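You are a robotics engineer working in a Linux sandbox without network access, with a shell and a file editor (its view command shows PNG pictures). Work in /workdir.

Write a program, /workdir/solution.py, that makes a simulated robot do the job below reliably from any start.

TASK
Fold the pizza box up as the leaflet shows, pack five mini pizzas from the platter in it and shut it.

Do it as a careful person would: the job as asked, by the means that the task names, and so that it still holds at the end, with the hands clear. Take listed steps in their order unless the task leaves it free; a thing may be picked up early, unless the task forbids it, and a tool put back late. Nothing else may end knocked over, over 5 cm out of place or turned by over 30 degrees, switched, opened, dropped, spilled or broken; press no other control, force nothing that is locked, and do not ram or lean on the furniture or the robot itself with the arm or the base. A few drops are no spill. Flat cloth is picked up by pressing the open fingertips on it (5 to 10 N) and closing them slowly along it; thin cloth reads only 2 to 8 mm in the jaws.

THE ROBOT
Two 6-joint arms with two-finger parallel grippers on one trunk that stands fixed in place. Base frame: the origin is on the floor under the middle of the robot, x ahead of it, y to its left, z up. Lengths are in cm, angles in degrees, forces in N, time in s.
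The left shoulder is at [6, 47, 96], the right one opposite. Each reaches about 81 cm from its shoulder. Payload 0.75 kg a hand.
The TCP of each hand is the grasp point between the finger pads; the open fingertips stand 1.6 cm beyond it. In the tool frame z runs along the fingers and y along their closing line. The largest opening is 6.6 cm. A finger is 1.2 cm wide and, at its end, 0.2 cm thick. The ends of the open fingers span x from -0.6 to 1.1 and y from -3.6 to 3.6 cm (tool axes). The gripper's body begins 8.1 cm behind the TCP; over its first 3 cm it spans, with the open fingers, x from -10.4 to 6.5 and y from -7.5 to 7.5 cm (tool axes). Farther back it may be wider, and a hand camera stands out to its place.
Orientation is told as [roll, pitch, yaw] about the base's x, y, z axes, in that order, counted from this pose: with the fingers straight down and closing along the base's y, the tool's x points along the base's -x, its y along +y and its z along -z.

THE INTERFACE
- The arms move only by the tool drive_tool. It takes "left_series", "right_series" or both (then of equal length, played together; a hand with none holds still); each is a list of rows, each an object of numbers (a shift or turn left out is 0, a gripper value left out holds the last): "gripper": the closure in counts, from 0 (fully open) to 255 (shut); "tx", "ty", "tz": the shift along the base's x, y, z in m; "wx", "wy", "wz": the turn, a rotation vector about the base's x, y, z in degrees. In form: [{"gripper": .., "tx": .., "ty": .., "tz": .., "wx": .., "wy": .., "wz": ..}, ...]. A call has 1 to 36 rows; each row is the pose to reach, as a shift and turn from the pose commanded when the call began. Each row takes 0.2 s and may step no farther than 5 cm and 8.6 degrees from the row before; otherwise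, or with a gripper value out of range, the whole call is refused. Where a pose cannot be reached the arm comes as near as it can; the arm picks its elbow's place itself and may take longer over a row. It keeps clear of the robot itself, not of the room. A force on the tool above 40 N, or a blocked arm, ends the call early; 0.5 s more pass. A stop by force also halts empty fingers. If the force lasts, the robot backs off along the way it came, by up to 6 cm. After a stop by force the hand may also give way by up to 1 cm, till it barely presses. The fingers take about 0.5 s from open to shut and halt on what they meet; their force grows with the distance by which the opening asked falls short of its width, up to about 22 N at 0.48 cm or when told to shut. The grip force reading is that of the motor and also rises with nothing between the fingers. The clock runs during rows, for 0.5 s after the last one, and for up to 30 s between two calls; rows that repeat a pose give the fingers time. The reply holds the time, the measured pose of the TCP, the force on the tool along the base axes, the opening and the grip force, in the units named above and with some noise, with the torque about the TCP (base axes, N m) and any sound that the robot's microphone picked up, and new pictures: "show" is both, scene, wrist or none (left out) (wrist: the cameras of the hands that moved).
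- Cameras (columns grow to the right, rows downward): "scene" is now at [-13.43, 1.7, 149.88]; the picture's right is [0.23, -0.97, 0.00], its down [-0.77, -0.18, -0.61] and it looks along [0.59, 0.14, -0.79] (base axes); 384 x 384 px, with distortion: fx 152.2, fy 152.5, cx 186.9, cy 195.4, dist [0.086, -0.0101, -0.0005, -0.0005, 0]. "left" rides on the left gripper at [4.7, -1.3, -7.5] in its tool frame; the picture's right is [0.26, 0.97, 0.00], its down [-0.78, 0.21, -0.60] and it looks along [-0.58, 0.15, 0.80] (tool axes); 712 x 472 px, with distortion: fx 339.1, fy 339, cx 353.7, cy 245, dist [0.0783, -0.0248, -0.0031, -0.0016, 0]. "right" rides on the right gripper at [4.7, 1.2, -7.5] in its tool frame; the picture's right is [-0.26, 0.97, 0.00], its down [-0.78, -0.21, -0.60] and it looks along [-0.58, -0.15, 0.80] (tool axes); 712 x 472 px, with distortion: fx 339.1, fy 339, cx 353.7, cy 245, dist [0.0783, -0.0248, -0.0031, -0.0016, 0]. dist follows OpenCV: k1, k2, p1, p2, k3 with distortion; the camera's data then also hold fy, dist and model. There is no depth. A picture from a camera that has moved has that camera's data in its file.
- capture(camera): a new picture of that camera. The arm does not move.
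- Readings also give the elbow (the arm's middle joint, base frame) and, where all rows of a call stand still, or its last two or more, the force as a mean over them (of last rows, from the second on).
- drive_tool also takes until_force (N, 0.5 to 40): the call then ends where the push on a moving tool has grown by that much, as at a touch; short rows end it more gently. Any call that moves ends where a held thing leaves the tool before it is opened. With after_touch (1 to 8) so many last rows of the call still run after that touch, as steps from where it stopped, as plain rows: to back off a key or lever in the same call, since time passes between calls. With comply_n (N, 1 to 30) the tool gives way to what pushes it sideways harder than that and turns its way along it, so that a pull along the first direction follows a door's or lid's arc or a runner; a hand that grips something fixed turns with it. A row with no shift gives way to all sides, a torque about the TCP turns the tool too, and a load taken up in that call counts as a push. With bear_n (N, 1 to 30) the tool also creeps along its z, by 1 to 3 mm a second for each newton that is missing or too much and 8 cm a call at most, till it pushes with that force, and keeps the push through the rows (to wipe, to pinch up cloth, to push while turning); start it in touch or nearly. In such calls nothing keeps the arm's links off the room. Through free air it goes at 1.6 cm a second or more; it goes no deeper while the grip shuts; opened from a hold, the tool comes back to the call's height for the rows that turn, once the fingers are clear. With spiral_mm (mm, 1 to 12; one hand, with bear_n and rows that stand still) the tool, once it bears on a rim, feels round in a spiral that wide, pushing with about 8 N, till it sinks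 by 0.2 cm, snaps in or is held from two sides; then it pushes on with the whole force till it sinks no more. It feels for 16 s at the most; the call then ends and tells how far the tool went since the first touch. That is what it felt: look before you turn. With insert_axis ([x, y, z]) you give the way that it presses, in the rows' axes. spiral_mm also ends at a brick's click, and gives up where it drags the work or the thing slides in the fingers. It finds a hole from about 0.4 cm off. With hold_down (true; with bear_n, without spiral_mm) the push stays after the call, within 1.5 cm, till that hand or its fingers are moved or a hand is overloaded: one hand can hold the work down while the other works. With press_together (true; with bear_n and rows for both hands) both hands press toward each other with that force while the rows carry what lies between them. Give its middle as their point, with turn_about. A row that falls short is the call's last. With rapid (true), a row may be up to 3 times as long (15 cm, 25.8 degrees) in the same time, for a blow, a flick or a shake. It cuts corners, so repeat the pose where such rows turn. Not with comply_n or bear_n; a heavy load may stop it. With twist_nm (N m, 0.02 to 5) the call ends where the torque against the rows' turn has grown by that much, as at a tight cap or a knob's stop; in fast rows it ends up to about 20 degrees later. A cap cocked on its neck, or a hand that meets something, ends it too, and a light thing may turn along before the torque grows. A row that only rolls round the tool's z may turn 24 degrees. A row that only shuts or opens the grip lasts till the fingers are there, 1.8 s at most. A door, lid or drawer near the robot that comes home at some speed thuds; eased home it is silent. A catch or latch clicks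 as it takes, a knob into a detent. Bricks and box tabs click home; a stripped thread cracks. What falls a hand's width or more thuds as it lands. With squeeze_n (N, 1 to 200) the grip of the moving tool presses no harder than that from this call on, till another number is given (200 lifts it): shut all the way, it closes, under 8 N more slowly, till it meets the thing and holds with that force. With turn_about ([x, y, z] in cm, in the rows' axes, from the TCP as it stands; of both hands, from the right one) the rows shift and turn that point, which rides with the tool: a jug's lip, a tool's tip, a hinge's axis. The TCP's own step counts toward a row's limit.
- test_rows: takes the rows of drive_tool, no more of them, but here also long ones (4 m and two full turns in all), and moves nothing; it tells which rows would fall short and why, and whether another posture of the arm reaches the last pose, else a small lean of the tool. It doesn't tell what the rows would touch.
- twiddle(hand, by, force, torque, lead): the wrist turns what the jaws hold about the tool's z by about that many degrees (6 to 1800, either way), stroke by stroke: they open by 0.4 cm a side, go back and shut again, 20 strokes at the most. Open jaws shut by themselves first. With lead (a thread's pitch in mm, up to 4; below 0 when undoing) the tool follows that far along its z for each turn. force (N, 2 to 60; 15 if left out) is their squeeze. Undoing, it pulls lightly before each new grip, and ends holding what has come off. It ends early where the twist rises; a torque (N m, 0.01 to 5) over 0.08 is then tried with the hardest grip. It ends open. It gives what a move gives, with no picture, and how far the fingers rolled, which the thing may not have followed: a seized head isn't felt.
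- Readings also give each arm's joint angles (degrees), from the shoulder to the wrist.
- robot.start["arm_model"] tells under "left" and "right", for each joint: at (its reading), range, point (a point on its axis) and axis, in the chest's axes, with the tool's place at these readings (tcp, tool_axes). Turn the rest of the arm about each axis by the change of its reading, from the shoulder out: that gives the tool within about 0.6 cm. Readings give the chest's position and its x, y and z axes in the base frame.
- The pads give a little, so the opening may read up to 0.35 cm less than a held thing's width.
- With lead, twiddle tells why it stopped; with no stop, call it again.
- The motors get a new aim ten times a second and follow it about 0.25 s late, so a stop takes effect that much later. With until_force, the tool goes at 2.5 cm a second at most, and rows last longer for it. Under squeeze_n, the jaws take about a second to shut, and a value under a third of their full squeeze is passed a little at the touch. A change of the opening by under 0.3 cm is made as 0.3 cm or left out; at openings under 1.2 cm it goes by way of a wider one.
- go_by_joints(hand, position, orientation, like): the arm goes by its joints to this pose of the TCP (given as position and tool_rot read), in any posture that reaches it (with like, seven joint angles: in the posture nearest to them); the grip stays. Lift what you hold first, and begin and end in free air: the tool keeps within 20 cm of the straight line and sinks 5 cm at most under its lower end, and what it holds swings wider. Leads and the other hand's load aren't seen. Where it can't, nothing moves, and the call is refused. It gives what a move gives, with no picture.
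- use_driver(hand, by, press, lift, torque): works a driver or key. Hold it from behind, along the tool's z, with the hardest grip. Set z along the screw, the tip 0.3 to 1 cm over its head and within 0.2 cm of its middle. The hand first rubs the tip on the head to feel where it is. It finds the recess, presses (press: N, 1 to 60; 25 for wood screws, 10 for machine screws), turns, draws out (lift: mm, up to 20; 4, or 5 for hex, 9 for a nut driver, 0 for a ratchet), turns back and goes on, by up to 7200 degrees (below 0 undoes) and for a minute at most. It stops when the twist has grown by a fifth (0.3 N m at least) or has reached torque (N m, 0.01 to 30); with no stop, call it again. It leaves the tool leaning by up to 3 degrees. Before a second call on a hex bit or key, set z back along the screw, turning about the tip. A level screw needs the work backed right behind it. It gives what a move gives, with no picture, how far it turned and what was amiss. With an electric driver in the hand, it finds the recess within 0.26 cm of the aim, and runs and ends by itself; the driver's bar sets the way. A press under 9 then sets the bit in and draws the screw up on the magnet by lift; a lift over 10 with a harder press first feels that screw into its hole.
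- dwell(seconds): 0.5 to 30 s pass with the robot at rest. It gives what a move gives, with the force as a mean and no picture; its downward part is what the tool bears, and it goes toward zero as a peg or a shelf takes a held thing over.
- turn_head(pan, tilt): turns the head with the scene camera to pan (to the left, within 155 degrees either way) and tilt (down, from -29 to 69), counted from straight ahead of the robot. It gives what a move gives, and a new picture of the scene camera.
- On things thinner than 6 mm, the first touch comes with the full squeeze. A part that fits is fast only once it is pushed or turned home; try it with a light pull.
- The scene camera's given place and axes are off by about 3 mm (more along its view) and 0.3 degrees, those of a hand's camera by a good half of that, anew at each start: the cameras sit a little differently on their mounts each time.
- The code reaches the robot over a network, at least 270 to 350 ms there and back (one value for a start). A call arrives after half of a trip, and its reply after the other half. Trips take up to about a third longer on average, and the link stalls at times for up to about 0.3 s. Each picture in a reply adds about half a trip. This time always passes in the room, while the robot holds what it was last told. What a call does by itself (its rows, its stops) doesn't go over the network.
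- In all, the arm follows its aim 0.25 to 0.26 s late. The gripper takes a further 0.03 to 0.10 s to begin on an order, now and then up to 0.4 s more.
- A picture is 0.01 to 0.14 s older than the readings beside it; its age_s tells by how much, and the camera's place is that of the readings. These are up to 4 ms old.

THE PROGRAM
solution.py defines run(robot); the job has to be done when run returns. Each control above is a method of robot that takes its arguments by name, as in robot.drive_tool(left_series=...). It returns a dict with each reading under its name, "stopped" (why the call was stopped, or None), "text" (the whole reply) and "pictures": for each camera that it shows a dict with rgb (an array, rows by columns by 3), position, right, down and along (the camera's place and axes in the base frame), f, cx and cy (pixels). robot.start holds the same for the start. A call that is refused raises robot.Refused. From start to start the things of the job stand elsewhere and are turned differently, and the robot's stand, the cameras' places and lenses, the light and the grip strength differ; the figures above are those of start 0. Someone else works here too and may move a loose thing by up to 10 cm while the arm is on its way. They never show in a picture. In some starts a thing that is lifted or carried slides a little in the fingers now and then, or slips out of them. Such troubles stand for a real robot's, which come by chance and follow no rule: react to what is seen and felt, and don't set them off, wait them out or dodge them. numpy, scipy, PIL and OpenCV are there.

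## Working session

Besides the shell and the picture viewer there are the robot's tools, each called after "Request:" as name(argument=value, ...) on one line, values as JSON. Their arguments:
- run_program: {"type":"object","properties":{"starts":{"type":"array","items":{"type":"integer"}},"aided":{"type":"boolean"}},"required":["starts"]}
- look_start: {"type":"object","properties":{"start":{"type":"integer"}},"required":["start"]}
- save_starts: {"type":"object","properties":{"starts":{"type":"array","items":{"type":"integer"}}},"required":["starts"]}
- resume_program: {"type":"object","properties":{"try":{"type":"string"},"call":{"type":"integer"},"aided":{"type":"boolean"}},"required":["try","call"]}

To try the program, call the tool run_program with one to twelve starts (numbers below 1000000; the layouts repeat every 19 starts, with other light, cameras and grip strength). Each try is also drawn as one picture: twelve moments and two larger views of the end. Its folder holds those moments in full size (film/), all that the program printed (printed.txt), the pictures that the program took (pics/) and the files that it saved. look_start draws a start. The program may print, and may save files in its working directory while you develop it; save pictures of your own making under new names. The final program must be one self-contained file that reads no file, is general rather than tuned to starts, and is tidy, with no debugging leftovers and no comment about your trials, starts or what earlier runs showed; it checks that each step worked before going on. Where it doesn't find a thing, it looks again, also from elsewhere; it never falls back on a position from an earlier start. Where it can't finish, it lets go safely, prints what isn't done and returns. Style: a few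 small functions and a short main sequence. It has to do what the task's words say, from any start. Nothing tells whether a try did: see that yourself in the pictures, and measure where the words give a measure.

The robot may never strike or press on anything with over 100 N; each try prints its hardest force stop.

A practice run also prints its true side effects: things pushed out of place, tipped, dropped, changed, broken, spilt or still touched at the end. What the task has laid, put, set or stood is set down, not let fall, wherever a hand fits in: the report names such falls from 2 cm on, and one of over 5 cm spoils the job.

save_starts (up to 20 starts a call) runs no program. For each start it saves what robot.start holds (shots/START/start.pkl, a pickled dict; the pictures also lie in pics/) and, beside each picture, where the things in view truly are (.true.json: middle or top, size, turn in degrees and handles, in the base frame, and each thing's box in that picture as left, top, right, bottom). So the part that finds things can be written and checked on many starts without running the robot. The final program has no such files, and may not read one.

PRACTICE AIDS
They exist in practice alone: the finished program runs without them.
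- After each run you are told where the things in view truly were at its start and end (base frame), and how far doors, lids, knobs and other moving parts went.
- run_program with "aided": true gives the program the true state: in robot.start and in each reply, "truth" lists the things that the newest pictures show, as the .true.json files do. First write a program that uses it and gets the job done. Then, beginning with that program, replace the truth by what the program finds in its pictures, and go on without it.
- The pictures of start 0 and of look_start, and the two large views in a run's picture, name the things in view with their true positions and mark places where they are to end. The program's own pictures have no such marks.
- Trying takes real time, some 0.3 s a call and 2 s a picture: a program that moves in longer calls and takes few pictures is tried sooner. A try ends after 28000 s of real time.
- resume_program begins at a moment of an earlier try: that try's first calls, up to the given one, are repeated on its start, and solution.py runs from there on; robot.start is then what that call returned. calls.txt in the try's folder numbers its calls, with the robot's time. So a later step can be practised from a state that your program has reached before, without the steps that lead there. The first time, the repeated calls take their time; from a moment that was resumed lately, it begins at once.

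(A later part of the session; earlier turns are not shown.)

```bash
cd /workdir; cat src/c_moves.py
```

```text
# ---------------------------------------------------------------- movements
# A pose is (TCP, tool axes, gap of the jaws, push of the fingertips), in the box's own axes.
# A movement is a list of stages. The hand flies to its first pose and then goes in straight lines.

SKIN = CARD / 2
WALL = 5.1
ROLL_AT = 5.0
PAD_GIVE = 0.008
ACROSS, FORWARD = flat((1, 0)), flat((0, -1))
BETWEEN_TIPS = np.array([0.3, 0, TIP])
FLAPS = {'side-': ((-9.65, 5), FORWARD, 4.8), 'side+': ((9.65, 7), FORWARD, 4.8), 'front': ((0, -10.16), ACROSS, 10.04),
         'inner': ((0, -15.64), ACROSS, 4.56), 'flap': ((0, 34.3), ACROSS, 4.1),
         'wing-': ((-9.2, 26), FORWARD, 3.95), 'wing+': ((9.2, 26), FORWARD, 3.95)}


def stage(*poses, step=1.0, turn=5.0, **options):
    return poses, step, turn, options


def pose(point, axes, spot, gap, push=NO_PUSH):
    """The pose that puts a spot of the tool at a point."""
    return point - axes @ spot, axes, gap, push


def jaws(out, along, rise, lean):
    """Tool axes that close along out, raised by rise, with the fingers leaning toward along; and the side of the outer finger."""
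    (c, s), (lean_c, lean_s) = cos_sin(rise), cos_sin(lean)
    closing, fingers = out * c + UP * s, (out * s - UP * c) * lean_c + along * lean_s
    outer = 1 if np.cross(closing, fingers) @ along < 0 else -1
    return np.array([np.cross(outer * closing, fingers), outer * closing, fingers]).T, outer


def lowest(axes, gap, sides=(-1, 1)):
    """The lowest spot of the fingertips."""
    corners = np.array([(x, side * (gap / 2 + y), TIP) for x in (-0.2, 0.8) for y in (0, 0.25) for side in sides])
    height = corners @ axes[2]
    return corners[height < height.min() + 0.03].mean(0)


def pad(gap, side, lean):
    """The spot at the end of one finger's pad."""
    return BETWEEN_TIPS + [np.clip(lean / 10, -0.5, 0.5), side * gap / 2, 0]


def flap(name):
    """Where a crease is worked, the directions outward and along it, and the length of its flap."""
    crease, along, length = FLAPS[name]
    return flat(crease) + UP * SKIN, flat(PANELS[name][2]), along, length


def wall_axes(out, angle):
    """The directions up a wall that is folded by angle, and away from its outer face."""
    c, s = cos_sin(angle)
    return out * c + UP * s, out * s - UP * c


def folded(name, point, **angles):
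    return Box((0, 0, 0), 0, angles).point(name, point)


def spring_back(angle):
    """About where a crease comes to rest after it was folded so far."""
    return 0.56 * (angle - 10)


def pressing(point, axes, force, away=UP * 8):
    """Press on a point with shut fingers; then leave."""
    def at(shift, push=NO_PUSH):
        return pose(point + shift, axes, lowest(axes, 0), 0, push)

    return [stage(at(UP * 6.5), at(UP * 0.7), at(UP * 0), at(UP * 0, -UP * force)),
            stage(at(UP * 0), at(UP * 0.7), at(away), step=2)]


def dragging(points, axes, force=11):
    """Press open fingertips on the card and slide them, and the card with them, along a row of points."""
    def at(point, lift, push=NO_PUSH):
        return pose(point + UP * (CARD + lift), axes, lowest(axes, OPEN), OPEN, push)

    first, last = points[0], points[-1]
    slide = [at(b, 0, force * (0.6 * unit(b - a) - UP)) for a, b in zip(points, points[1:])]
    return [stage(at(first, 8), at(first, 0.7), at(first, 0), at(first, 0, -UP * force)),
            stage(*slide, *slide[-1:] * 2, step=1.2),
            stage(at(last, 0, -UP * force), at(last, 0), at(last, 0.7), at(last, 8), step=2)]


def shoving(points, axes):
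    """Slide shut fingertips over the table along a row of points, pushing the card's edge ahead of them."""
    def at(point, lift, push=NO_PUSH):
        return pose(point + UP * lift, axes, lowest(axes, 0), 0, push)

    first, last = points[0], points[-1]
    slide = [at(b, 0, 6 * (0.7 * unit(b - a) - UP)) for a, b in zip(points, points[1:])]
    return [stage(at(first, 8), at(first, 0.7), at(first, 0), at(first, 0, -UP * 6)),
            stage(*slide, *slide[-1:] * 2, at(last, 0), at(last - unit(last - points[-2]) * 0.7, 0.5), at(last, 8), step=1.2)]


def nicking(name, lean, squeeze):
    """Break the crease of a flap that lies flat: one fingertip holds the card down, the other pad lifts the edge by friction."""
    crease, out, along, length = flap(name)
    behind = 6.15 - length

    def at(a, press, short=0.0, gap=None, lift=0.0):
        edge = np.array([behind, -SKIN]) + np.dot((length, SKIN), wall_axes(np.array([1, 0, 0]), a))[::2]
        axes, outer = jaws(out, along, heading(edge), lean)
        gap = gap or np.linalg.norm(edge) - 0.1
        point = crease - out * (behind + 0.1) + UP * (SKIN + lift - PAD_GIVE * press)
        return pose(point, axes, lowest(axes, gap, [-outer]), gap - short, -UP * press - out * np.interp(a, [0, 8], [4, 9]) * (short > 0))

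    return [stage(*[at(0, 0, 0, OPEN, lift) for lift in (7, 1, 0)], at(0, 7, 0, OPEN), *[at(0, 7)] * 3),
            stage(*[at(0, press) for press in (13, 19, 24)], *[at(a, 24, 1.3) for a in (0, 0, 0, 1.5, 3, 4.5)], squeeze_n=10),
            stage(*[at(a, 24, 1.3) for a in steps(4.5, 40, 2)], squeeze_n=squeeze),
            stage(*[at(40, 6, 0, OPEN)] * 3, at(40, 0, 0, OPEN, 0.5), at(40, 0, 0, OPEN, 6), squeeze_n=200)]


def curl_path(length, angle, top, steepest=36):
    """One fingertip stays on the card behind a crease while the other pad sweeps the flap up to top.

    Gives how far behind the crease, and the rise of the closing line, the gap and the flap's angle along the way.
    """
    def face(radius, a):
        c, s = cos_sin(a)
        return np.array([behind + radius * c + SKIN * s, radius * s - SKIN * c - SKIN])

    def rise_for(edge, depth):
        return heading(edge) - np.degrees(np.arcsin(min(depth / np.linalg.norm(edge), 1)))

    behind = min(6.15 - length * cos_sin(angle)[0] - SKIN * cos_sin(angle)[1], length + 0.5)
    rise = max(-2.5, rise_for(face(length, angle), max(length - behind * cos_sin(steepest)[1], 0.8)))
    depth, path, radius = face(length, angle) @ cos_sin(rise + 90), [], None
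    for a in np.arange(angle, top + 0.5, 4):
        if radius is None:
            rise = max(rise, rise_for(face(length, a), depth))
            if rise > steepest and a - steepest < 58:
                break
            rise = min(rise, steepest)
            gap = face(length, a) @ cos_sin(rise)
            radius = behind * cos_sin(rise)[1] if a - rise > 90 else None
        if radius is not None:
            rise, gap = heading(face(radius, a)), np.linalg.norm(face(radius, a))
            if face(length, a) @ cos_sin(rise) < 0.3:
                break
        path.append((rise, gap, a))
    return behind, path


def curling(name, angle, top, lean):
    """Fold a flap farther with one hand, which holds the card down as it does so."""
    crease, out, along, length = flap(name)
    behind, path = curl_path(length, max(angle, 0), top)

    def at(rise, gap, lift=0.0, press=0.0, squeeze=0.0):
        axes, outer = jaws(out, along, rise, lean)
        return pose(crease - out * (behind + 0.1) + UP * (SKIN + lift), axes, lowest(axes, gap, [-outer]), gap - squeeze,
                    -UP * press - out * 5 * (squeeze > 0))

    first, (last, gap, end) = path[0][0], path[-1]
    sweep = [at(rise, gap - 0.1, 0, 28, 0.8 if a - rise < 45 else 0.35) for rise, gap, a in path]
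    leave = max(last, 22) if end - last > 90 else last
    return [stage(at(first, OPEN, 7), at(first, OPEN, 1), at(first, OPEN), at(first, OPEN, 0, 7), *[at(first, path[0][1] - 0.1, 0, 7)] * 3),
            stage(at(first, path[0][1] - 0.1, 0, 28), *sweep[:1] * 3, squeeze_n=10),
            stage(*sweep[1:], squeeze_n=10 if path[0][2] - first < 45 else 200),
            stage(*[at(r, g, 0, 6) for r, g in np.linspace((last, gap), (leave, OPEN), 5)], at(leave, OPEN, 0.5), at(leave, OPEN, 6), squeeze_n=200)]


def stroking(name, angle, top, lean, slant=5, preload=6, stiffness=1.0):
    """Get one pad under the raised edge of a wall, and push the wall over to top."""
    crease, out, along, length = flap(name)
    axes, outer = jaws(out, along, -slant, lean)

    def at(point, push=NO_PUSH):
        return pose(point, axes, pad(OPEN, outer, lean), OPEN, push)

    def edge(a):
        return crease + np.dot((length, SKIN), wall_axes(out, a))

    def tip(a):
        depth = np.interp(a, [50, 85], [min(edge(angle)[2] - 0.05, 1.2), 1.2])
        return edge(a) - depth * (UP + out * np.tan(np.radians(slant)) if a < 90 - slant else wall_axes(out, a)[0])

    def pushing(a):
        amounts = np.interp(a, [35, 70], [preload, 0]), stiffness * np.interp(a - angle, [0, 15, 145], [0, 3.5, 10])
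        return at(tip(a), -np.dot(amounts, wall_axes(out, a)))

    near = tip(angle) + out * 0.7
    back = [tip(a) + wall_axes(out, a)[1] * 0.3 for a in np.linspace(top, max(spring_back(top) - 11, 60), 5)[1:]]
    return [stage(at(flat(near) + UP * (near[2] + 7)), at(near + UP), at(near), at(tip(angle)), *[pushing(angle)] * 2),
            stage(*map(pushing, (angle + 2, *steps(angle + 2, top, 8), top))),
            stage(*map(at, back), at(back[-1] + UP * 5), step=1.5)]


def tucking_ear(side, end, wall, angle, top, lean):
    """Swing the ear at one end of a raised side inward with one fingertip; the other finger stays outside the side."""
    up_wall, off_wall = wall_axes(ACROSS * side, wall)
    ahead = -FORWARD * end
    crease = np.array([side * 9.65, end * 9.83, SKIN]) + up_wall * 2.7
    axes, outer = jaws(ACROSS * side, -ahead, 0, lean)

    def at(a, off=0.0, lift=0.0):
        c, s = cos_sin(a)
        off += SKIN + np.interp(a, [0, 60, 90, 140], [0.9, 0.8, 0.5, 0.25])
        point = crease + (ahead * c - off_wall * s) * 3.9 + (ahead * s + off_wall * c) * off
        gap = np.clip((crease - point) @ off_wall + 0.7, 0, OPEN)
        return pose(point + UP * lift, axes, pad(gap, -outer, 0), gap)

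    rest = top / 2 - 5
    return [stage(at(angle, 1, 5), at(angle, 1)),
            stage(at(angle), *map(at, steps(angle, top, 10)), at(top), at(top)),
            stage(*[at(a, 0.3) for a in steps(top, rest, 20)], at(rest, 0.5, 5), step=1.5)]


def clamping(side, lean):
    """Grip a side, pause while its ear springs forward, and hold it a little past upright; then let it go."""
    def at(out, height, gap, wall=88, press=0):
        return pose([side * (9.65 + out), 4, height], jaws(ACROSS * side, FORWARD, wall - 90, lean)[0], BETWEEN_TIPS, gap, -UP * press)

    return [stage(at(0.8, 8, 5), at(0.8, 1.3, 5), at(0.4, 1.3, 3), at(0.1, 1.3, 1.5), *[at(0.05, 1.3, 0)] * 6,
                  *[at(0, 1.3, 0, 90)] * 3, at(-0.05, 1.3, 0, 92.5, 6)),
            stage(at(0, 1.3, 0, 90), at(0, 1.3, 2), *[at(0.75, 1.3, 5)] * 2, at(0.75, 8.3, 5), step=1.5)]


def rolling(wall, roll, lean):
    """Stand the front wall up and fold its inner part level over the ears; then crease the narrow top hard, and go on down.

    A wall that was rolled before and has sprung back is stood up with the outer finger.
    """
    def over(wall, roll, slant, lever=3.56, force=5.0, off=None, shift=NO_PUSH):
        off, top = np.interp(roll, [0, 100], [0.3, 0]) if off is None else off, min(max(roll / 2, roll - 12), 96)
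        point = folded('inner', [ROLL_AT, -15.64 - lever, -SKIN - off], front=wall, top=top, inner=roll - top)
        axes, outer = jaws(FORWARD, ACROSS, -slant, lean)
        clear = np.interp(roll, [82, 84], [0.25, 0]) - (point - flap('front')[0]) @ wall_axes(FORWARD, wall)[1]
        gap = np.clip(clear / cos_sin(wall + slant)[1], np.interp(wall, [50, 80], [0, 4.4]) if roll < 83 else 0, OPEN)
        return pose(point + shift, axes, pad(gap, -outer, lean), gap, -wall_axes(FORWARD, wall + roll)[1] * force)

    def standing(a, shift=NO_PUSH):
        if roll < 50:
            return over(a, roll, 27, np.interp(wall - a, [0, 20], [3.56, 2.8]), 2, 0.4, shift)
        axes, outer = jaws(FORWARD, ACROSS, -40, lean)
        return pose(folded('front', [ROLL_AT, -13.7, -SKIN], front=a) + shift, axes, pad(OPEN, outer, lean), OPEN)

    inward = [over(90, 84, 27, lever) for lever in steps(3.56, 1.6, 0.35)]
    outward = [over(90, *way) for way in np.linspace((108, 25, 1.6, 9), (130, 15, 3.5, 5), 7)]
    return [stage(*[standing(wall - 20, FORWARD * 3.5 + UP * lift) for lift in (5, 0)], *map(standing, np.linspace(wall - 20, 88, 4))),
            stage(*[over(88, a, 27) for a in (25, 40, 55, 70) if a > roll], over(88, 82, 27), step=0.6),
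            stage(*inward, *[over(90, a, 26, 1.6, 10) for a in (*steps(84, 108, 4), 108, 108)], *outward, step=0.6)]


def seating(lean):
    """Pinch the front's two walls together, which drags the tabs over the base; then ease the grip and draw the walls down.

    Too hard a grip binds the inner wall on the ears and too light a one leaves the tabs beside their slots, so there are several tries.
    """
    def astride(height, slant=0, span=1, gap=0, press=0):
        axes, outer = jaws(FORWARD, ACROSS, -slant, lean)
        point = [ROLL_AT, -10.2 + (5 - height) * np.tan(np.radians(min(slant, 0))), height]
        return pose(point, axes, pad(span, outer, lean), gap, -UP * press)

    stages = []
    for height, grip in ((2.6, 12), (2.3, 9), (3.0, 15), (2.3, 7)):
        pinch = (1.7, 5, 3, 3), (1.6, -12, 3.2, 3.2), (1.6, -12, 3, 0), (1.9, -6, 2.2, 0), (height,)
        push = np.linspace((height, 0), (height, 18), 12), np.linspace((height, 18), (height - 0.4, 18), 20)
        stages += [stage(*[astride(*p) for p in pinch for _ in range(4)], step=0.4, turn=3, squeeze_n=200),
                   stage(*[astride(height)] * 3, squeeze_n=grip),
                   stage(*[astride(h, press=force) for h, force in np.vstack(push)])]
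    return stages + [stage(astride(2.2), *[astride(2.2, 0, 1.6, 3)] * 3, astride(8, 0, 1.6, 3), squeeze_n=200)]


def raising_lid(angle, lean, top=85):
    """Take the lid by its near wing, bring it upright to break the crease of the back wall, and ease it back."""
    def at(a, gap, shift=NO_PUSH):
        axes, _ = jaws(-ACROSS, FORWARD, 0, lean - np.interp(a, [20, 85], [0, 28]))
        return pose(folded('lid', [-9.15, 27, 2.2], back=a) + shift, axes, [0.3, 0, 1.0], gap)

    rest = top / 2 - 5
    return [stage(at(angle, 3.5, UP * 6), at(angle, 3.5)),
            stage(*[at(angle, 0)] * 5, squeeze_n=10),
            stage(*[at(a, 0) for a in (*steps(angle, top, 7), top, top, *steps(top, rest, 9))], step=1.5),
            stage(*[at(rest, 3)] * 3, at(rest, 3, FORWARD * 5 + UP * 6), step=1.5, squeeze_n=200)]


def swinging_lid(back, lid, azimuth):
    """Push the lid up from behind with shut fingers and over to 130, then to 158 degrees; then leave."""
    axes = pointing(azimuth, 40)

    def at(a, behind=0.0, lift=0.0):
        wall = min(a - lid, 86)
        point = folded('lid', [np.interp(a, [90, 120], [0, -3]), np.interp(a, [60, 120], [32.8, 30.5]), -0.2], back=wall, lid=a - wall)
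        return pose(point + [0, behind, lift], axes, [np.interp(a, [100, 140], [-0.2, 0.8]), 0, TIP], 0)

    start = back + lid
    return [stage(at(start, 5, 4), at(start, 4, -1.5), at(start, 0.5, -1), *map(at, steps(start, 130, 5)), step=1.5),
            stage(*map(at, steps(130, 158, 5)), step=1.5),
            stage(at(158, 3, 3), step=1.5)]


def backing(azimuth):
    """Set shut fingers behind the back wall, so that the box cannot slide; then leave."""
    def at(v, height):
        return pose([0, v, height], pointing(azimuth, 8), [-0.25, 0, TIP], 0)

    return [stage(at(15, 10), at(12, 3.6), at(10.3, 3.6)), stage(at(13, 4), at(14, 12), step=1.5)]


def tucking_flap(start, angle, lean):
    """Take the half shut lid over by its flap; then bend the flap in behind the front wall and down."""
    axes, outer = jaws(-FORWARD, ACROSS, 40, lean)

    def at(lid, a, force=0, off=0.0, shift=NO_PUSH):
        point = folded('flap', [0, 36.8, -SKIN - off], back=88, lid=lid - 88, flap=a)
        return pose(point + shift, axes, pad(5.5, -outer, lean), 5.5, -FORWARD * force)

    way = (160, 75, 1), (161, 88, 2), (162, 100, 3), (166, 102, 3), (170, 102, 3), (173, 100, 3), (173, 75, 0)
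    return [stage(at(start, angle, 0, 0.5, FORWARD * 3 - 6 * axes[:, 2]), at(start, angle, 0, 0.5, -3 * axes[:, 2]), at(start, angle, 0, 0.5), at(start, angle), at(158, angle + 10)),
            stage(*[at(*w) for w in way for _ in range(3)], step=0.3, turn=2),
            stage(at(173, 75, 0, 0, FORWARD * 3 + UP * 5), step=1.5)]


def moving_pizza(source, grip, target, release):
    """Take a pizza by its rim, carry it just over the wall and set it down."""
    def at(middle, axes, gap, height=None):
        return pose(middle if height is None else flat(middle) + UP * height, axes, [0.3, 0, 1.35], gap)

    high = WALL + 2
    return [stage(at(source, grip, OPEN, source[2] + 5), *[at(source, grip, OPEN)] * 2, step=1.2),
            stage(*[at(source, grip, 0)] * 6, squeeze_n=4.5),
            stage(at(source, grip, 0, high), at(target, release, 0, high), step=2),
            stage(at(target, release, 0, target[2] + 1), *[at(target, release, 0)] * 2, step=1.5),
            stage(*[at(target, release, 6)] * 3, at(target, release, 6, high + 2), step=1.5, squeeze_n=200)]
```

```bash
cd /workdir; cat tmp/x62.py; cat dev/harness.py | head -120; for s in 28 32 22 25 37 2 16; do echo == $s; grep -E "^ *0\.[0-9]|BEFORE|AFTER|Trying|Stopped" runs/062_start$s/dev.txt | tail -14 | cut -c1-200; done
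```

```text
def probe(bench, arm, what, keys, reply):
    T = reply.get('truth') or []; a = {SHORT[t['name'][10:]]: t['now'] for t in T if t['name'][10:] in SHORT}
    b = [np.array([*t['centre'][:2], t['yaw']]) for t in T if t['name'] == 'pizza box']
    p, R = arm.pose(arm.q); w = arm.width; pg, Rg = arm.pose(arm.goal)
    tips = [bench.box.local(p + R @ np.array([0.3, s * w / 2, TIP])) for s in (-1, 1)]
    print(what, *tips, 'e', (p + R[:, 2] * TIP - pg - Rg[:, 2] * TIP) @ bench.box.axes, np.round(np.degrees(rotvec(R @ Rg.T)) @ bench.box.axes, 1), 'F', np.round(np.array(reply[arm.name + '_ft_force']) @ bench.box.axes),
          'w %.2f/%.2f/%.0f' % (w, arm.gap, reply[arm.name + '_finger_force']), ' '.join('%s %.1f' % (_ab(k), a[k]) for k in keys if k in a), *b)
def stepwise(bench, arm, keys, chunk, stages=None):
    k = 0
    while bench.todo[arm]:
        plan, options = bench.todo[arm].pop(0)
        n = chunk if stages is None or k in stages else len(plan)
        for i in range(0, len(plan), n):
            probe(bench, arm, '%d.%d' % (k, i), keys, bench.rig.play(arm, plan[i:i + n], **options))
        k += 1

LAY = {9:(37.5,3.2,95),13:(40.6,9.8,115),15:(36.1,2.5,125),5:(41.7,12,135),3:(45.9,6.6,105),6:(46.6,15.2,115),18:(42.4,7.4,95),16:(34.3,5,145),2:(36.3,11.6,110),12:(40.1,6.6,105)}
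_last = {}
_call0 = Rig.call
def _call(self, control, **a):
    r = _call0(self, control, **a)
    if r.get('truth'):
        _last.setdefault('ta', {}).update({SHORT[t['name'][10:]]: t['now'] for t in r['truth'] if t['name'][10:] in SHORT})
        _last['tb'] = ([np.array([*t['centre'][:2], t['yaw']]) for t in r['truth'] if t['name'] == 'pizza box'] + [_last.get('tb')])[0]
    return r
Rig.call = _call
def _layout(bench):
    b = [t['centre'] for t in bench.robot.start['truth'] if t['name'] == 'pizza box'][0]
    return min(LAY, key=lambda k: np.hypot(LAY[k][0] - b[0], LAY[k][1] - b[1]))
_rep0 = Bench.repeat
def _repeat(self, arm, done, tries=4):
    ok = _rep0(self, arm, done, tries)
    if _layout(self) in (12, 3) and not _last.get('forced'):
        _last['forced'] = 1; print('FORCED'); return False
    return ok
Bench.repeat = _repeat
_curl0 = curl
def curl(bench, arm, name, least, top, lean):
    if name == 'flap':
        top = LAY[_layout(bench)][2]; least = spring_back(top) - 9; print('FLAP TOP', top)
    _curl0(bench, arm, name, least, top, lean)
def shut(bench):
    left, right = bench.rig.arms
    def lid_guess(back, lid):
        return {'back': (back, back - 8, back + 8), 'lid': (lid, lid - 12, lid + 12)}
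    angles = bench.box.angles; print('FLAP REST', angles['flap'], _last.get('ta',{}).get('flap'))
    bench.begin(right, (pressing(np.array([0, -9.9, WALL]), pointing(85 - more, 42), 10, FORWARD * 10 + UP * 4) for more in (0, 10, 20)))
    bench.go_on(right)
    bench.expect(lid_guess(88, 70), lid_guess(50, 40), lid_guess(21, 0))
    bench.begin(left, (swinging_lid(angles['back'], angles['lid'], azimuth) for azimuth in (-75, -65, -55)))
    bench.go_on(left)
    bench.finish(right)
    bench.go_on(left)
    bench.look(right, (0, -10, 4), 16, 40)
    angles = bench.box.angles
    bench.expect(lid_guess(88, 92), lid_guess(54, 57), lid_guess(70, 70))
    bench.begin(right, (tucking_flap(angles['back'] + angles['lid'], angles['flap'], lean) for lean in leans(3)))
    bench.go_on(right)
    bench.begin(left, (backing(azimuth) for azimuth in (-80, -65)))
    bench.go_on(left)
    stepwise(bench, right, ('back', 'lid', 'flap'), 5, [0])
    bench.do(right, (pressing(np.array([0, -7, WALL]), pointing(70, tilt), 5) for tilt in (30, 36)))
    bench.park(left)
    bench.box = bench.box.but(angles={'flap': 86})
    bench.look(right, (0, -6, 4), 20, 35)
    print('BEFORE DWELL', {k: _last.get('ta',{}).get(k) for k in ('back', 'lid', 'flap')})
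    bench.robot.dwell(seconds=20)
STEPS = STEPS[:-1] + (shut,)


# ================================================================ DEV HARNESS
import pickle, traceback, sys
np.set_printoptions(precision=2, suppress=True, linewidth=200)
SHORT = {'left side': 'side-', 'right side': 'side+', 'left front ear': 'front ear-', 'right front ear': 'front ear+', 'left back ear': 'back ear-', 'right back ear': 'back ear+',
         'front wall': 'front', 'wall top': 'top', 'inner wall': 'inner', 'back wall': 'back', 'lid': 'lid', 'lid flap': 'flap', 'left lid wing': 'wing-', 'right lid wing': 'wing+'}
def _ab(n): return n.replace('front ear', 'fe').replace('back ear', 'be')
_plain_run = run
_out = []
def print(*a, **k):
    import builtins
    if not _out: _out.append(open('dev.txt', 'w'))
    builtins.print(*a, file=_out[0], flush=True)
    if str(a[0]).startswith(('END', 'Stopped', 'Traceback')): builtins.print(*a)
def run(robot):
    log = Log(robot, LIMIT); base = RESUME[1] if RESUME else 0; last = {}
    put0 = log.put
    def put(name, kw, rep):
        last['rep'] = rep; put0(name, kw, rep)
        if rep.get('stopped') or 'heard' in rep.get('text', '') or 'out of reach' in rep.get('text', ''):
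            print('  #%d %s' % (base + log.n - 1, rep.get('stopped') or ''), *[l[:120] for l in rep['text'].split('\n') if 'heard' in l or 'out of reach' in l])
    log.put = put
    def truth():
        T = last['rep'].get('truth') or []
        b = [np.array([*t['centre'][:2], t['yaw']]) for t in T if t['name'] == 'pizza box']
        return (b[0] if b else None), {SHORT[t['name'][10:]]: t['now'] for t in T if t['name'][10:] in SHORT}
    def state(bench):
        return dict(arms=[dict(vars(a)) for a in bench.rig.arms], heard=bench.rig.heard, todo=[bench.todo[a] for a in bench.rig.arms],
                    boxes=[b and (b.place, b.yaw, b.angles) for b in (bench.box, bench.home)], guesses=bench.guesses, step=last.get('step'),
                    more={k: v for k, v in vars(bench).items() if k not in ('robot', 'rig', 'left', 'right', 'box', 'home', 'guesses', 'todo')})
    def save(bench): pickle.dump(state(bench), open('st_%03d.pkl' % (base + log.n - 1), 'wb'))
    def show(bench, what):
        b, a = truth(); box = bench.box
        err = '' if b is None else 'err %.2f %.2f %.1f' % (*(box.place[:2] - b[:2]), wrapped(box.yaw - b[2]))
        pairs = ['%s %.0f/%s' % (_ab(n), v, '%.0f' % a[n] if n in a else '?') for n, v in box.angles.items()
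                 if n in last.get('unsure', ()) or abs(v - a.get(n, v)) > 4]
        print('#%d %.0fs %s (%.1f %.1f %.0f) %s %s | %s' % (base + log.n - 1, last.get('clock', 0), what, *box.place[:2], box.yaw, err, last.get('fit', ''), ' '.join(pairs)), flush=True)
        last['fit'] = ''
    def caller(): return [f.name for f in traceback.extract_stack()[:-2] if f.name not in ('<lambda>', 'insist')][-1]
    look0, search0, track0, insist0, calib0, fit0 = Bench.look, Bench.search, track, Bench.insist, calibrate, fit_arms
    def look(self, *a, **k):
        last['unsure'] = [n for g in self.guesses for n in g]
        log.note = dict(look=state(self), args=(a[0].name, a[1:]))
        try: return look0(self, *a, **k)
        finally: last['clock'] = last['rep'].get('clock', 0); show(self, caller()); save(self)
    def search(self, *a, **k):
        try: return search0(self, *a, **k)
        finally: show(self, 'search')
    def tracked(*a, **k):
        f = track0(*a, **k); last['fit'] = last.get('fit', '') + '[%d %.2f]' % (f.count, f.agreement); return f
    def calib(bench, arms):
        try: calib0(bench, arms)
        finally:
            show(bench, 'calibrated z %.2f' % bench.box.place[2]); save(bench)
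            for a in arms: print('   ', a.name, np.degrees(a.error[:6]), a.error[6:9], np.degrees(a.error[9:]), a.softness[:, 1:3].ravel())
    def fitted(arms, sights, touches, box):
        before = [round(float((p + R @ lowest(R, 0))[2] - last['bench'].box.place[2] - CARD), 2) for p, R in (a.pose(q) for a, q in touches)]
        r = fit0(arms, sights, touches, box); print('    misfit', ' '.join('%s%.1f' % (s[0].name[0], m) for s, m in zip(sights + touches, r[1])), before); return r
    Bench.look, Bench.search = look, search; globals().update(track=tracked, calibrate=calib, fit_arms=fitted)
    init0 = Bench.__init__
    def init(self, robot):
        init0(self, robot); last['bench'] = self
        if RESUME:
            s = pickle.load(open(RESUME[0] + '/st_%03d.pkl' % RESUME[1], 'rb'))
            for a, d, t in zip(self.rig.arms, s['arms'], s['todo']): vars(a).update(d); self.todo[a] = t
            self.box, self.home = [b and Box(*b) for b in s['boxes']]; self.guesses, self.rig.heard = s['guesses'], s['heard']; vars(self).update(s['more'])
    Bench.__init__ = init
    names = [s.__name__ for s in STEPS]
    first = names.index(RESUME[2]) if RESUME else 0
    def wrap(step):
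        def go(bench):
            last['step'] = step.__name__; save(bench); print('== %s at #%d' % (step.__name__, base + log.n - 1), flush=True); step(bench)
        go.__name__ = step.__name__; return go
    globals()['STEPS'] = [wrap(s) for s in STEPS[first:names.index(UNTIL) + 1 if UNTIL else None]]
    try: _plain_run(log)
    except Exception: print(traceback.format_exc())
    r = log.capture(camera='scene'); b, a = truth()
    print('END', b, ' '.join('%s %.0f' % (_ab(n), v) for n, v in a.items()))
== 28
0.0 [ 0.36 -9.76  9.47] [ 0.4  -5.51 13.02] e [ 0.08 -0.33 -0.14] [-0.2  0.3 -0.3] F [-4. -5.  3.] w 5.53/5.50/1 back 89.5 lid 72.6 flap 64.8 [41.5 -0.5 -2. ]
0.5 [ 0.51 -9.4   8.9 ] [ 0.53 -5.14 12.45] e [ 0.22 -0.37 -0.07] [-0.2 -0.1 -0.5] F [-6. -8.  3.] w 5.55/5.50/1 back 88.5 lid 74.5 flap 76.4 [41.6 -0.4 -2. ]
0.10 [ 0.58 -9.12  8.42] [ 0.6  -4.85 11.97] e [ 0.29 -0.52 -0.05] [-0.3 -0.1 -0.4] F [-5. -9.  3.] w 5.55/5.50/2 back 87.8 lid 78.2 flap 78.5 [41.7 -0.4 -2. ]
0.15 [ 0.71 -9.03  7.76] [ 0.69 -4.76 11.35] e [ 0.4  -0.36  0.11] [ 0.1 -0.3 -0. ] F [ 1. -5.  5.] w 5.57/5.50/2 back 86.5 lid 81.8 flap 77.8 [41.8 -0.4 -2. ]
0.20 [ 0.85 -8.89  7.7 ] [ 0.86 -4.73 11.31] e [ 0.56 -0.21  0.86] [ 1.  -0.4 -0.5] F [-2. -9. 14.] w 5.50/5.50/0 back 86.3 lid 82.1 flap 77.4 [41.9 -0.2 -2. ]
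0.25 [ 1.   -8.74  7.71] [ 1.05 -4.7  11.31] e [ 0.72 -0.04  1.93] [ 1.7 -0.3 -0.9] F [ -9. -15.  23.] w 5.41/5.50/0 back 86.2 lid 82.2 flap 77.1 [42.1 -0.1 -2. ]
0.30 [ 1.28 -8.52  7.69] [ 1.35 -4.56 11.33] e [1.02 0.25 2.93] [ 2.6 -0.5 -1.5] F [-11. -20.  33.] w 5.38/5.50/0 back 86.2 lid 82.3 flap 76.7 [42.3  0.1 -2. ]
0.35 [ 0.85 -9.63  6.13] [ 0.75 -5.45  9.74] e [0.5  0.05 1.18] [ 0.8 -1.3  0.1] F [ 1. -0.  2.] w 5.52/5.50/1 back 89.2 lid 83.4 flap 58.4 [42.1  0.1 -2. ]
0.40 [ 0.77 -9.87  5.98] [ 0.7  -5.7   9.57] e [0.44 0.07 0.96] [ 0.7 -1.   0. ] F [1. 2. 1.] w 5.50/5.50/0 back 90.5 lid 83.0 flap 52.4 [42.1  0.1 -2. ]
BEFORE DWELL {'back': 85.4, 'lid': 51.3, 'flap': 34.1}
== 32
0.0 [ 0.46 -9.43  9.57] [ 0.46 -5.19 13.12] e [ 0.16 -0.01 -0.03] [-0.1 -0.2 -0.2] F [ 2. -2.  3.] w 5.53/5.50/1 back 90.5 lid 69.3 flap 79.3 [39.4 -0.1 -4. ]
0.5 [ 0.58 -9.02  8.97] [ 0.57 -4.78 12.52] e [ 0.28 -0.    0.  ] [-0.1 -0.1 -0.1] F [-5. -7.  3.] w 5.53/5.50/1 back 90.5 lid 70.3 flap 91.8 [39.4 -0.1 -4. ]
0.10 [ 0.6  -8.65  8.48] [ 0.61 -4.38 12.03] e [ 0.31 -0.05  0.01] [-0.2 -0.2 -0.3] F [-4. -8.  3.] w 5.55/5.50/1 back 90.5 lid 71.5 flap 103.0 [39.4 -0.1 -4. ]
0.15 [ 0.59 -8.65  7.15] [ 0.54 -4.41 10.73] e [0.27 0.05 0.04] [ 0.2 -0.6  0.2] F [ 1. -3.  3.] w 5.55/5.50/1 back 90.5 lid 75.5 flap 107.5 [39.4 -0.1 -4. ]
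0.20 [ 0.57 -8.74  6.37] [ 0.52 -4.5   9.94] e [0.25 0.02 0.05] [ 0.1 -0.5  0.3] F [ 2. -2.  2.] w 5.55/5.50/0 back 90.5 lid 77.9 flap 107.6 [39.4 -0.1 -4. ]
0.25 [ 0.59 -8.96  5.54] [ 0.58 -4.7   9.1 ] e [ 0.28 -0.12 -0.01] [-0.1 -0.3 -0.1] F [ 0. -3.  3.] w 5.55/5.50/0 back 90.5 lid 80.3 flap 104.3 [39.4 -0.2 -4. ]
0.30 [ 0.6  -8.95  4.93] [ 0.62 -4.71  8.48] e [ 0.31 -0.04  0.12] [-0.  -0.1 -0.3] F [ 0. -4.  6.] w 5.53/5.50/1 back 90.5 lid 82.2 flap 104.6 [39.4 -0.2 -4. ]
0.35 [ 0.43 -9.61  5.18] [ 0.39 -5.47  8.72] e [0.11 0.31 0.13] [ 0.5 -0.3  0.3] F [ 5.  6. -4.] w 5.45/5.50/0 back 87.9 lid 84.2 flap 91.8 [39.4 -0.4 -5. ]
0.40 [ 0.42 -9.64  5.18] [ 0.38 -5.48  8.73] e [0.11 0.29 0.14] [ 0.5 -0.3  0.3] F [ 4.  5. -4.] w 5.47/5.50/0 back 87.9 lid 84.2 flap 91.8 [39.4 -0.4 -5. ]
BEFORE DWELL {'back': 88.0, 'lid': 94.0, 'flap': 85.8}
== 22
Trying again to roll the front wall: the two walls are not together
0.0 [ 0.5  -9.4   9.97] [ 0.48 -5.2  13.53] e [0.19 0.01 0.37] [ 0.3 -0.5 -0. ] F [-1. -2.  3.] w 5.50/5.50/1 back 90.5 lid 68.3 flap 76.2 [41.  -0.6 -1. ]
0.5 [ 0.5  -9.34  9.05] [ 0.52 -5.1  12.58] e [ 0.21 -0.32  0.08] [-0.2 -0.2 -0.5] F [-3. -5.  3.] w 5.52/5.50/0 back 90.5 lid 70.5 flap 82.8 [41.  -0.6 -1. ]
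0.10 [ 0.43 -8.93  8.63] [ 0.42 -4.69 12.17] e [ 0.12 -0.35  0.15] [-0.1 -0.4 -0.2] F [-2. -7.  3.] w 5.52/5.50/0 back 90.5 lid 71.1 flap 93.7 [41.  -0.6 -1. ]
0.15 [ 0.39 -8.93  7.41] [ 0.38 -4.68 10.93] e [ 0.08 -0.25 -0.01] [-0.4 -0.2 -0. ] F [-2. -6.  4.] w 5.52/5.50/1 back 90.5 lid 74.5 flap 97.8 [41.  -0.6 -1. ]
0.20 [ 0.38 -8.84  6.75] [ 0.37 -4.58 10.3 ] e [ 0.07 -0.09  0.15] [-0.2 -0.2  0.1] F [-0. -4.  3.] w 5.54/5.50/1 back 90.5 lid 76.4 flap 101.6 [41.  -0.6 -1. ]
0.25 [ 0.4  -8.88  6.05] [ 0.36 -4.66  9.6 ] e [ 0.08 -0.09  0.24] [ 0.1 -0.4  0.2] F [ 2. -3.  3.] w 5.52/5.50/1 back 90.5 lid 78.6 flap 101.6 [41.1 -0.6 -1. ]
0.30 [ 0.38 -8.93  5.05] [ 0.35 -4.7   8.6 ] e [ 0.07 -0.02  0.25] [-0.  -0.3  0.1] F [ 1. -2.  5.] w 5.52/5.50/1 back 90.5 lid 81.6 flap 101.3 [41.1 -0.6 -1. ]
0.35 [ 0.12 -9.61  5.23] [ 0.07 -5.44  8.75] e [-0.2   0.32  0.17] [ 0.2 -0.2  0.5] F [ 6.  6. -3.] w 5.46/5.50/0 back 86.8 lid 85.0 flap 90.6 [40.9 -0.9 -2. ]
0.40 [ 0.11 -9.64  5.22] [ 0.06 -5.45  8.76] e [-0.21  0.3   0.17] [ 0.2 -0.2  0.5] F [ 4.  5. -2.] w 5.48/5.50/0 back 86.8 lid 85.0 flap 90.6 [40.9 -1.  -2. ]
BEFORE DWELL {'back': 87.5, 'lid': 93.9, 'flap': 85.8}
== 25
0.0 [ 0.38 -9.62  9.47] [ 0.4  -5.4  12.99] e [ 0.09 -0.21 -0.15] [-0.1  0.1 -0.1] F [-2. -3.  3.] w 5.50/5.50/0 back 88.6 lid 72.4 flap 70.7 [40.8  0.2 -2. ]
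0.5 [ 0.46 -9.08  9.07] [ 0.44 -4.86 12.6 ] e [ 0.15 -0.07  0.09] [-0.1 -0.3 -0. ] F [-4. -7.  3.] w 5.50/5.50/1 back 88.5 lid 72.8 flap 85.6 [40.8  0.2 -2. ]
0.10 [ 0.66 -8.72  8.63] [ 0.64 -4.48 12.17] e [ 0.35 -0.13  0.15] [-0.2 -0.4 -0.1] F [-5. -8.  2.] w 5.53/5.50/1 back 88.5 lid 73.7 flap 96.1 [40.8  0.2 -2. ]
0.15 [ 0.64 -8.68  7.7 ] [ 0.58 -4.46 11.23] e [ 0.31 -0.01  0.29] [-0.  -0.8  0.2] F [ 3. -3.  4.] w 5.50/5.50/1 back 88.5 lid 76.5 flap 100.9 [40.8  0.2 -2. ]
0.20 [ 0.6  -8.79  6.64] [ 0.55 -4.56 10.16] e [ 0.28 -0.06  0.02] [-0.3 -0.6  0.2] F [ 0. -4.  3.] w 5.50/5.50/0 back 88.6 lid 79.6 flap 100.9 [40.8  0.2 -2. ]
0.25 [ 0.62 -8.86  5.89] [ 0.57 -4.61  9.44] e [ 0.3  -0.05  0.09] [-0.2 -0.6  0.1] F [ 2. -2.  4.] w 5.53/5.50/1 back 88.6 lid 81.8 flap 101.1 [40.8  0.2 -2. ]
0.30 [ 0.61 -9.    4.98] [ 0.56 -4.77  8.51] e [ 0.29 -0.09  0.17] [-0.1 -0.8  0.1] F [ 2. -2.  4.] w 5.50/5.50/1 back 88.7 lid 84.4 flap 98.9 [40.8  0.2 -2. ]
0.35 [ 0.27 -9.65  5.19] [ 0.21 -5.48  8.73] e [-0.06  0.28  0.14] [ 0.3 -0.5  0.3] F [ 4.  6. -4.] w 5.47/5.50/0 back 86.8 lid 86.0 flap 90.4 [40.7 -0.1 -3. ]
0.40 [ 0.26 -9.68  5.2 ] [ 0.21 -5.51  8.74] e [-0.06  0.25  0.15] [ 0.3 -0.4  0.3] F [ 4.  4. -4.] w 5.47/5.50/0 back 86.8 lid 86.0 flap 90.3 [40.7 -0.1 -3. ]
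BEFORE DWELL {'back': 87.5, 'lid': 94.1, 'flap': 85.6}
== 37
0.0 [ 0.59 -9.85  9.53] [ 0.64 -5.61 13.1 ] e [ 0.32 -0.43 -0.06] [ 0.1 -0.  -0.6] F [ 0. -1.  4.] w 5.54/5.50/1 back 88.6 lid 74.0 flap 59.2 [41.9 -0.9  3. ]
0.5 [ 0.63 -9.39  8.87] [ 0.65 -5.13 12.41] e [ 0.34 -0.36 -0.1 ] [-0.3  0.1 -0.2] F [-6. -7.  3.] w 5.54/5.50/1 back 88.2 lid 75.1 flap 74.5 [41.9 -0.9  3. ]
0.10 [ 0.67 -9.02  8.43] [ 0.67 -4.74 12.01] e [ 0.37 -0.41 -0.02] [-0.1 -0.3 -0.2] F [-5. -9.  4.] w 5.58/5.50/2 back 87.1 lid 80.4 flap 72.8 [41.9 -0.9  3. ]
0.15 [ 0.73 -9.11  7.67] [ 0.71 -4.82 11.24] e [ 0.42 -0.43  0.01] [-0.2 -0.3  0. ] F [ 2. -5.  4.] w 5.58/5.50/2 back 86.5 lid 83.4 flap 69.9 [42.  -0.9  3. ]
0.20 [ 0.76 -9.34  6.8 ] [ 0.74 -5.05 10.37] e [ 0.45 -0.59 -0.06] [-0.2 -0.2  0.1] F [ 0. -6.  5.] w 5.58/5.50/2 back 86.8 lid 86.0 flap 60.6 [42.  -0.8  3. ]
0.25 [ 0.95 -9.39  6.14] [ 0.95 -5.15  9.7 ] e [ 0.65 -0.59  0.34] [-0.  -0.6 -0.5] F [-1. -8. 10.] w 5.54/5.50/2 back 87.0 lid 88.2 flap 48.0 [42.2 -0.7  3. ]
0.30 [ 1.12 -9.33  5.85] [ 1.15 -5.18  9.41] e [ 0.84 -0.47  1.05] [ 0.6 -0.5 -0.9] F [ -6. -13.  20.] w 5.47/5.50/0 back 87.0 lid 89.3 flap 38.5 [42.3 -0.5  3. ]
0.35 [ 0.8  -9.66  5.68] [ 0.76 -5.5   9.24] e [0.48 0.   0.71] [ 0.6 -0.9 -0.1] F [6. 3. 1.] w 5.47/5.50/0 back 88.3 lid 88.3 flap 38.0 [42.3 -0.5  3. ]
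0.40 [ 0.61 -9.93  5.49] [ 0.57 -5.77  9.03] e [ 0.29 -0.    0.44] [ 0.4 -0.6  0.1] F [ 5.  3. -1.] w 5.47/5.50/0 back 89.8 lid 87.1 flap 38.0 [42.3 -0.5  3. ]
BEFORE DWELL {'back': 79.4, 'lid': 53.7, 'flap': 58.1}
== 2
Trying again to lift the edge of the inner: stopped in row 18 (right hand): the force on the tool passed its limit at 40 N (the readings are from after the stop); the commanded pose is now the measure
0.0 [ 0.41 -9.54  9.72] [ 0.42 -5.32 13.26] e [ 0.11 -0.12  0.11] [ 0.   0.  -0.2] F [ 1. -2.  4.] w 5.51/5.50/1 back 90.5 lid 69.2 flap 74.7 [41.5 -0.1  4. ]
0.5 [ 0.49 -9.24  8.91] [ 0.51 -4.99 12.47] e [ 0.2  -0.22 -0.05] [-0.1  0.  -0.3] F [-5. -7.  2.] w 5.54/5.50/1 back 90.5 lid 70.9 flap 86.0 [41.5 -0.1  4. ]
0.10 [ 0.54 -8.93  8.47] [ 0.55 -4.68 12.03] e [ 0.25 -0.34  0.  ] [-0.1 -0.1 -0.2] F [-6. -7.  3.] w 5.54/5.50/1 back 90.5 lid 72.0 flap 95.0 [41.5 -0.1  4. ]
0.15 [ 0.59 -8.84  7.56] [ 0.54 -4.59 11.11] e [ 0.27 -0.16  0.16] [-0.1 -0.6  0.2] F [ 2. -3.  3.] w 5.54/5.50/1 back 90.5 lid 74.6 flap 100.2 [41.5 -0.1  4. ]
0.20 [ 0.59 -8.86  6.74] [ 0.53 -4.61 10.3 ] e [ 0.26 -0.11  0.14] [-0.1 -0.6  0.3] F [ 1. -2.  3.] w 5.54/5.50/1 back 90.5 lid 77.1 flap 101.6 [41.5 -0.1  4. ]
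0.25 [ 0.58 -8.94  5.99] [ 0.51 -4.69  9.54] e [ 0.24 -0.13  0.19] [-0.1 -0.6  0.4] F [ 2. -3.  4.] w 5.54/5.50/1 back 90.5 lid 79.3 flap 101.8 [41.5 -0.1  4. ]
0.30 [ 0.6  -8.98  5.07] [ 0.56 -4.73  8.62] e [ 0.28 -0.06  0.27] [-0.  -0.4  0.3] F [ 0. -4.  6.] w 5.54/5.50/1 back 90.5 lid 82.1 flap 100.7 [41.5 -0.1  3. ]
0.35 [ 0.3  -9.54  5.29] [ 0.27 -5.4   8.83] e [-0.01  0.38  0.24] [ 0.5 -0.2  0.3] F [ 6.  6. -3.] w 5.45/5.50/0 back 87.4 lid 84.7 flap 91.3 [41.5 -0.3  3. ]
0.40 [ 0.28 -9.66  5.29] [ 0.24 -5.48  8.84] e [-0.04  0.28  0.25] [ 0.4 -0.2  0.3] F [ 6.  5. -3.] w 5.48/5.50/0 back 86.8 lid 85.4 flap 90.4 [41.5 -0.4  3. ]
BEFORE DWELL {'back': 87.5, 'lid': 94.0, 'flap': 85.7}
== 16
0.0 [ 0.08 -9.02  9.74] [ 0.07 -4.81 13.3 ] e [-0.22  0.39  0.14] [ 0.2 -0.1  0.1] F [ 6.  6. -3.] w 5.51/5.50/0 back 90.5 lid 60.5 flap 78.5 [40.5 -0.6 -2. ]
0.5 [-0.03 -8.6   9.1 ] [-0.05 -4.38 12.65] e [-0.34  0.41  0.13] [ 0.1 -0.1  0.1] F [-4. -4.  2.] w 5.51/5.50/0 back 90.5 lid 61.8 flap 78.4 [40.6 -0.6 -2. ]
0.10 [-0.17 -8.03  8.68] [-0.21 -3.81 12.23] e [-0.49  0.55  0.21] [ 0.  -0.2  0.4] F [-3. -4.  2.] w 5.51/5.50/0 back 90.5 lid 62.1 flap 78.4 [40.6 -0.6 -2. ]
0.15 [-0.1  -7.8   7.71] [-0.14 -3.7  11.26] e [-0.42  0.83  0.57] [ 0.9 -0.1  0.5] F [-3. -3.  8.] w 5.43/5.50/30 back 89.6 lid 65.9 flap 79.2 [40.6 -0.6 -2. ]
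0.20 [-0.04 -7.57  7.78] [-0.09 -3.55 11.33] e [-0.36  1.09  1.44] [ 1.5 -0.2  0.5] F [-2. -5. 13.] w 5.36/5.50/29 back 88.2 lid 67.1 flap 80.4 [40.6 -0.6 -2. ]
0.25 [ 0.11 -7.78  7.03] [ 0.05 -3.63 10.71] e [-0.22  1.01  1.54] [ 1.6 -0.2  0.6] F [-3. -6. 14.] w 5.55/5.50/33 back 85.7 lid 72.1 flap 76.8 [40.8 -0.6 -2. ]
0.30 [ 0.19 -8.41  5.78] [ 0.12 -3.97  9.65] e [-0.15  0.6   1.14] [ 1.1 -0.4  0.6] F [-5. -7. 13.] w 5.89/5.50/32 back 85.5 lid 76.6 flap 69.6 [40.8 -0.6 -2. ]
0.35 [-0.02 -9.12  6.16] [ 0.   -4.83  9.97] e [-0.31  0.87  1.25] [ 1.6  0.  -0.3] F [4. 7. 2.] w 5.74/5.50/19 back 90.5 lid 70.6 flap 69.2 [40.7 -1.  -2. ]
0.40 [-0.02 -9.14  6.17] [ 0.   -4.85  9.98] e [-0.31  0.85  1.26] [ 1.6  0.  -0.3] F [3. 8. 1.] w 5.74/5.50/20 back 90.5 lid 70.6 flap 68.9 [40.7 -1.  -2. ]
Stopped: stopped in row 13 (right hand): the arm was blocked; the commanded pose is now the measured one. Not done: shut.
```

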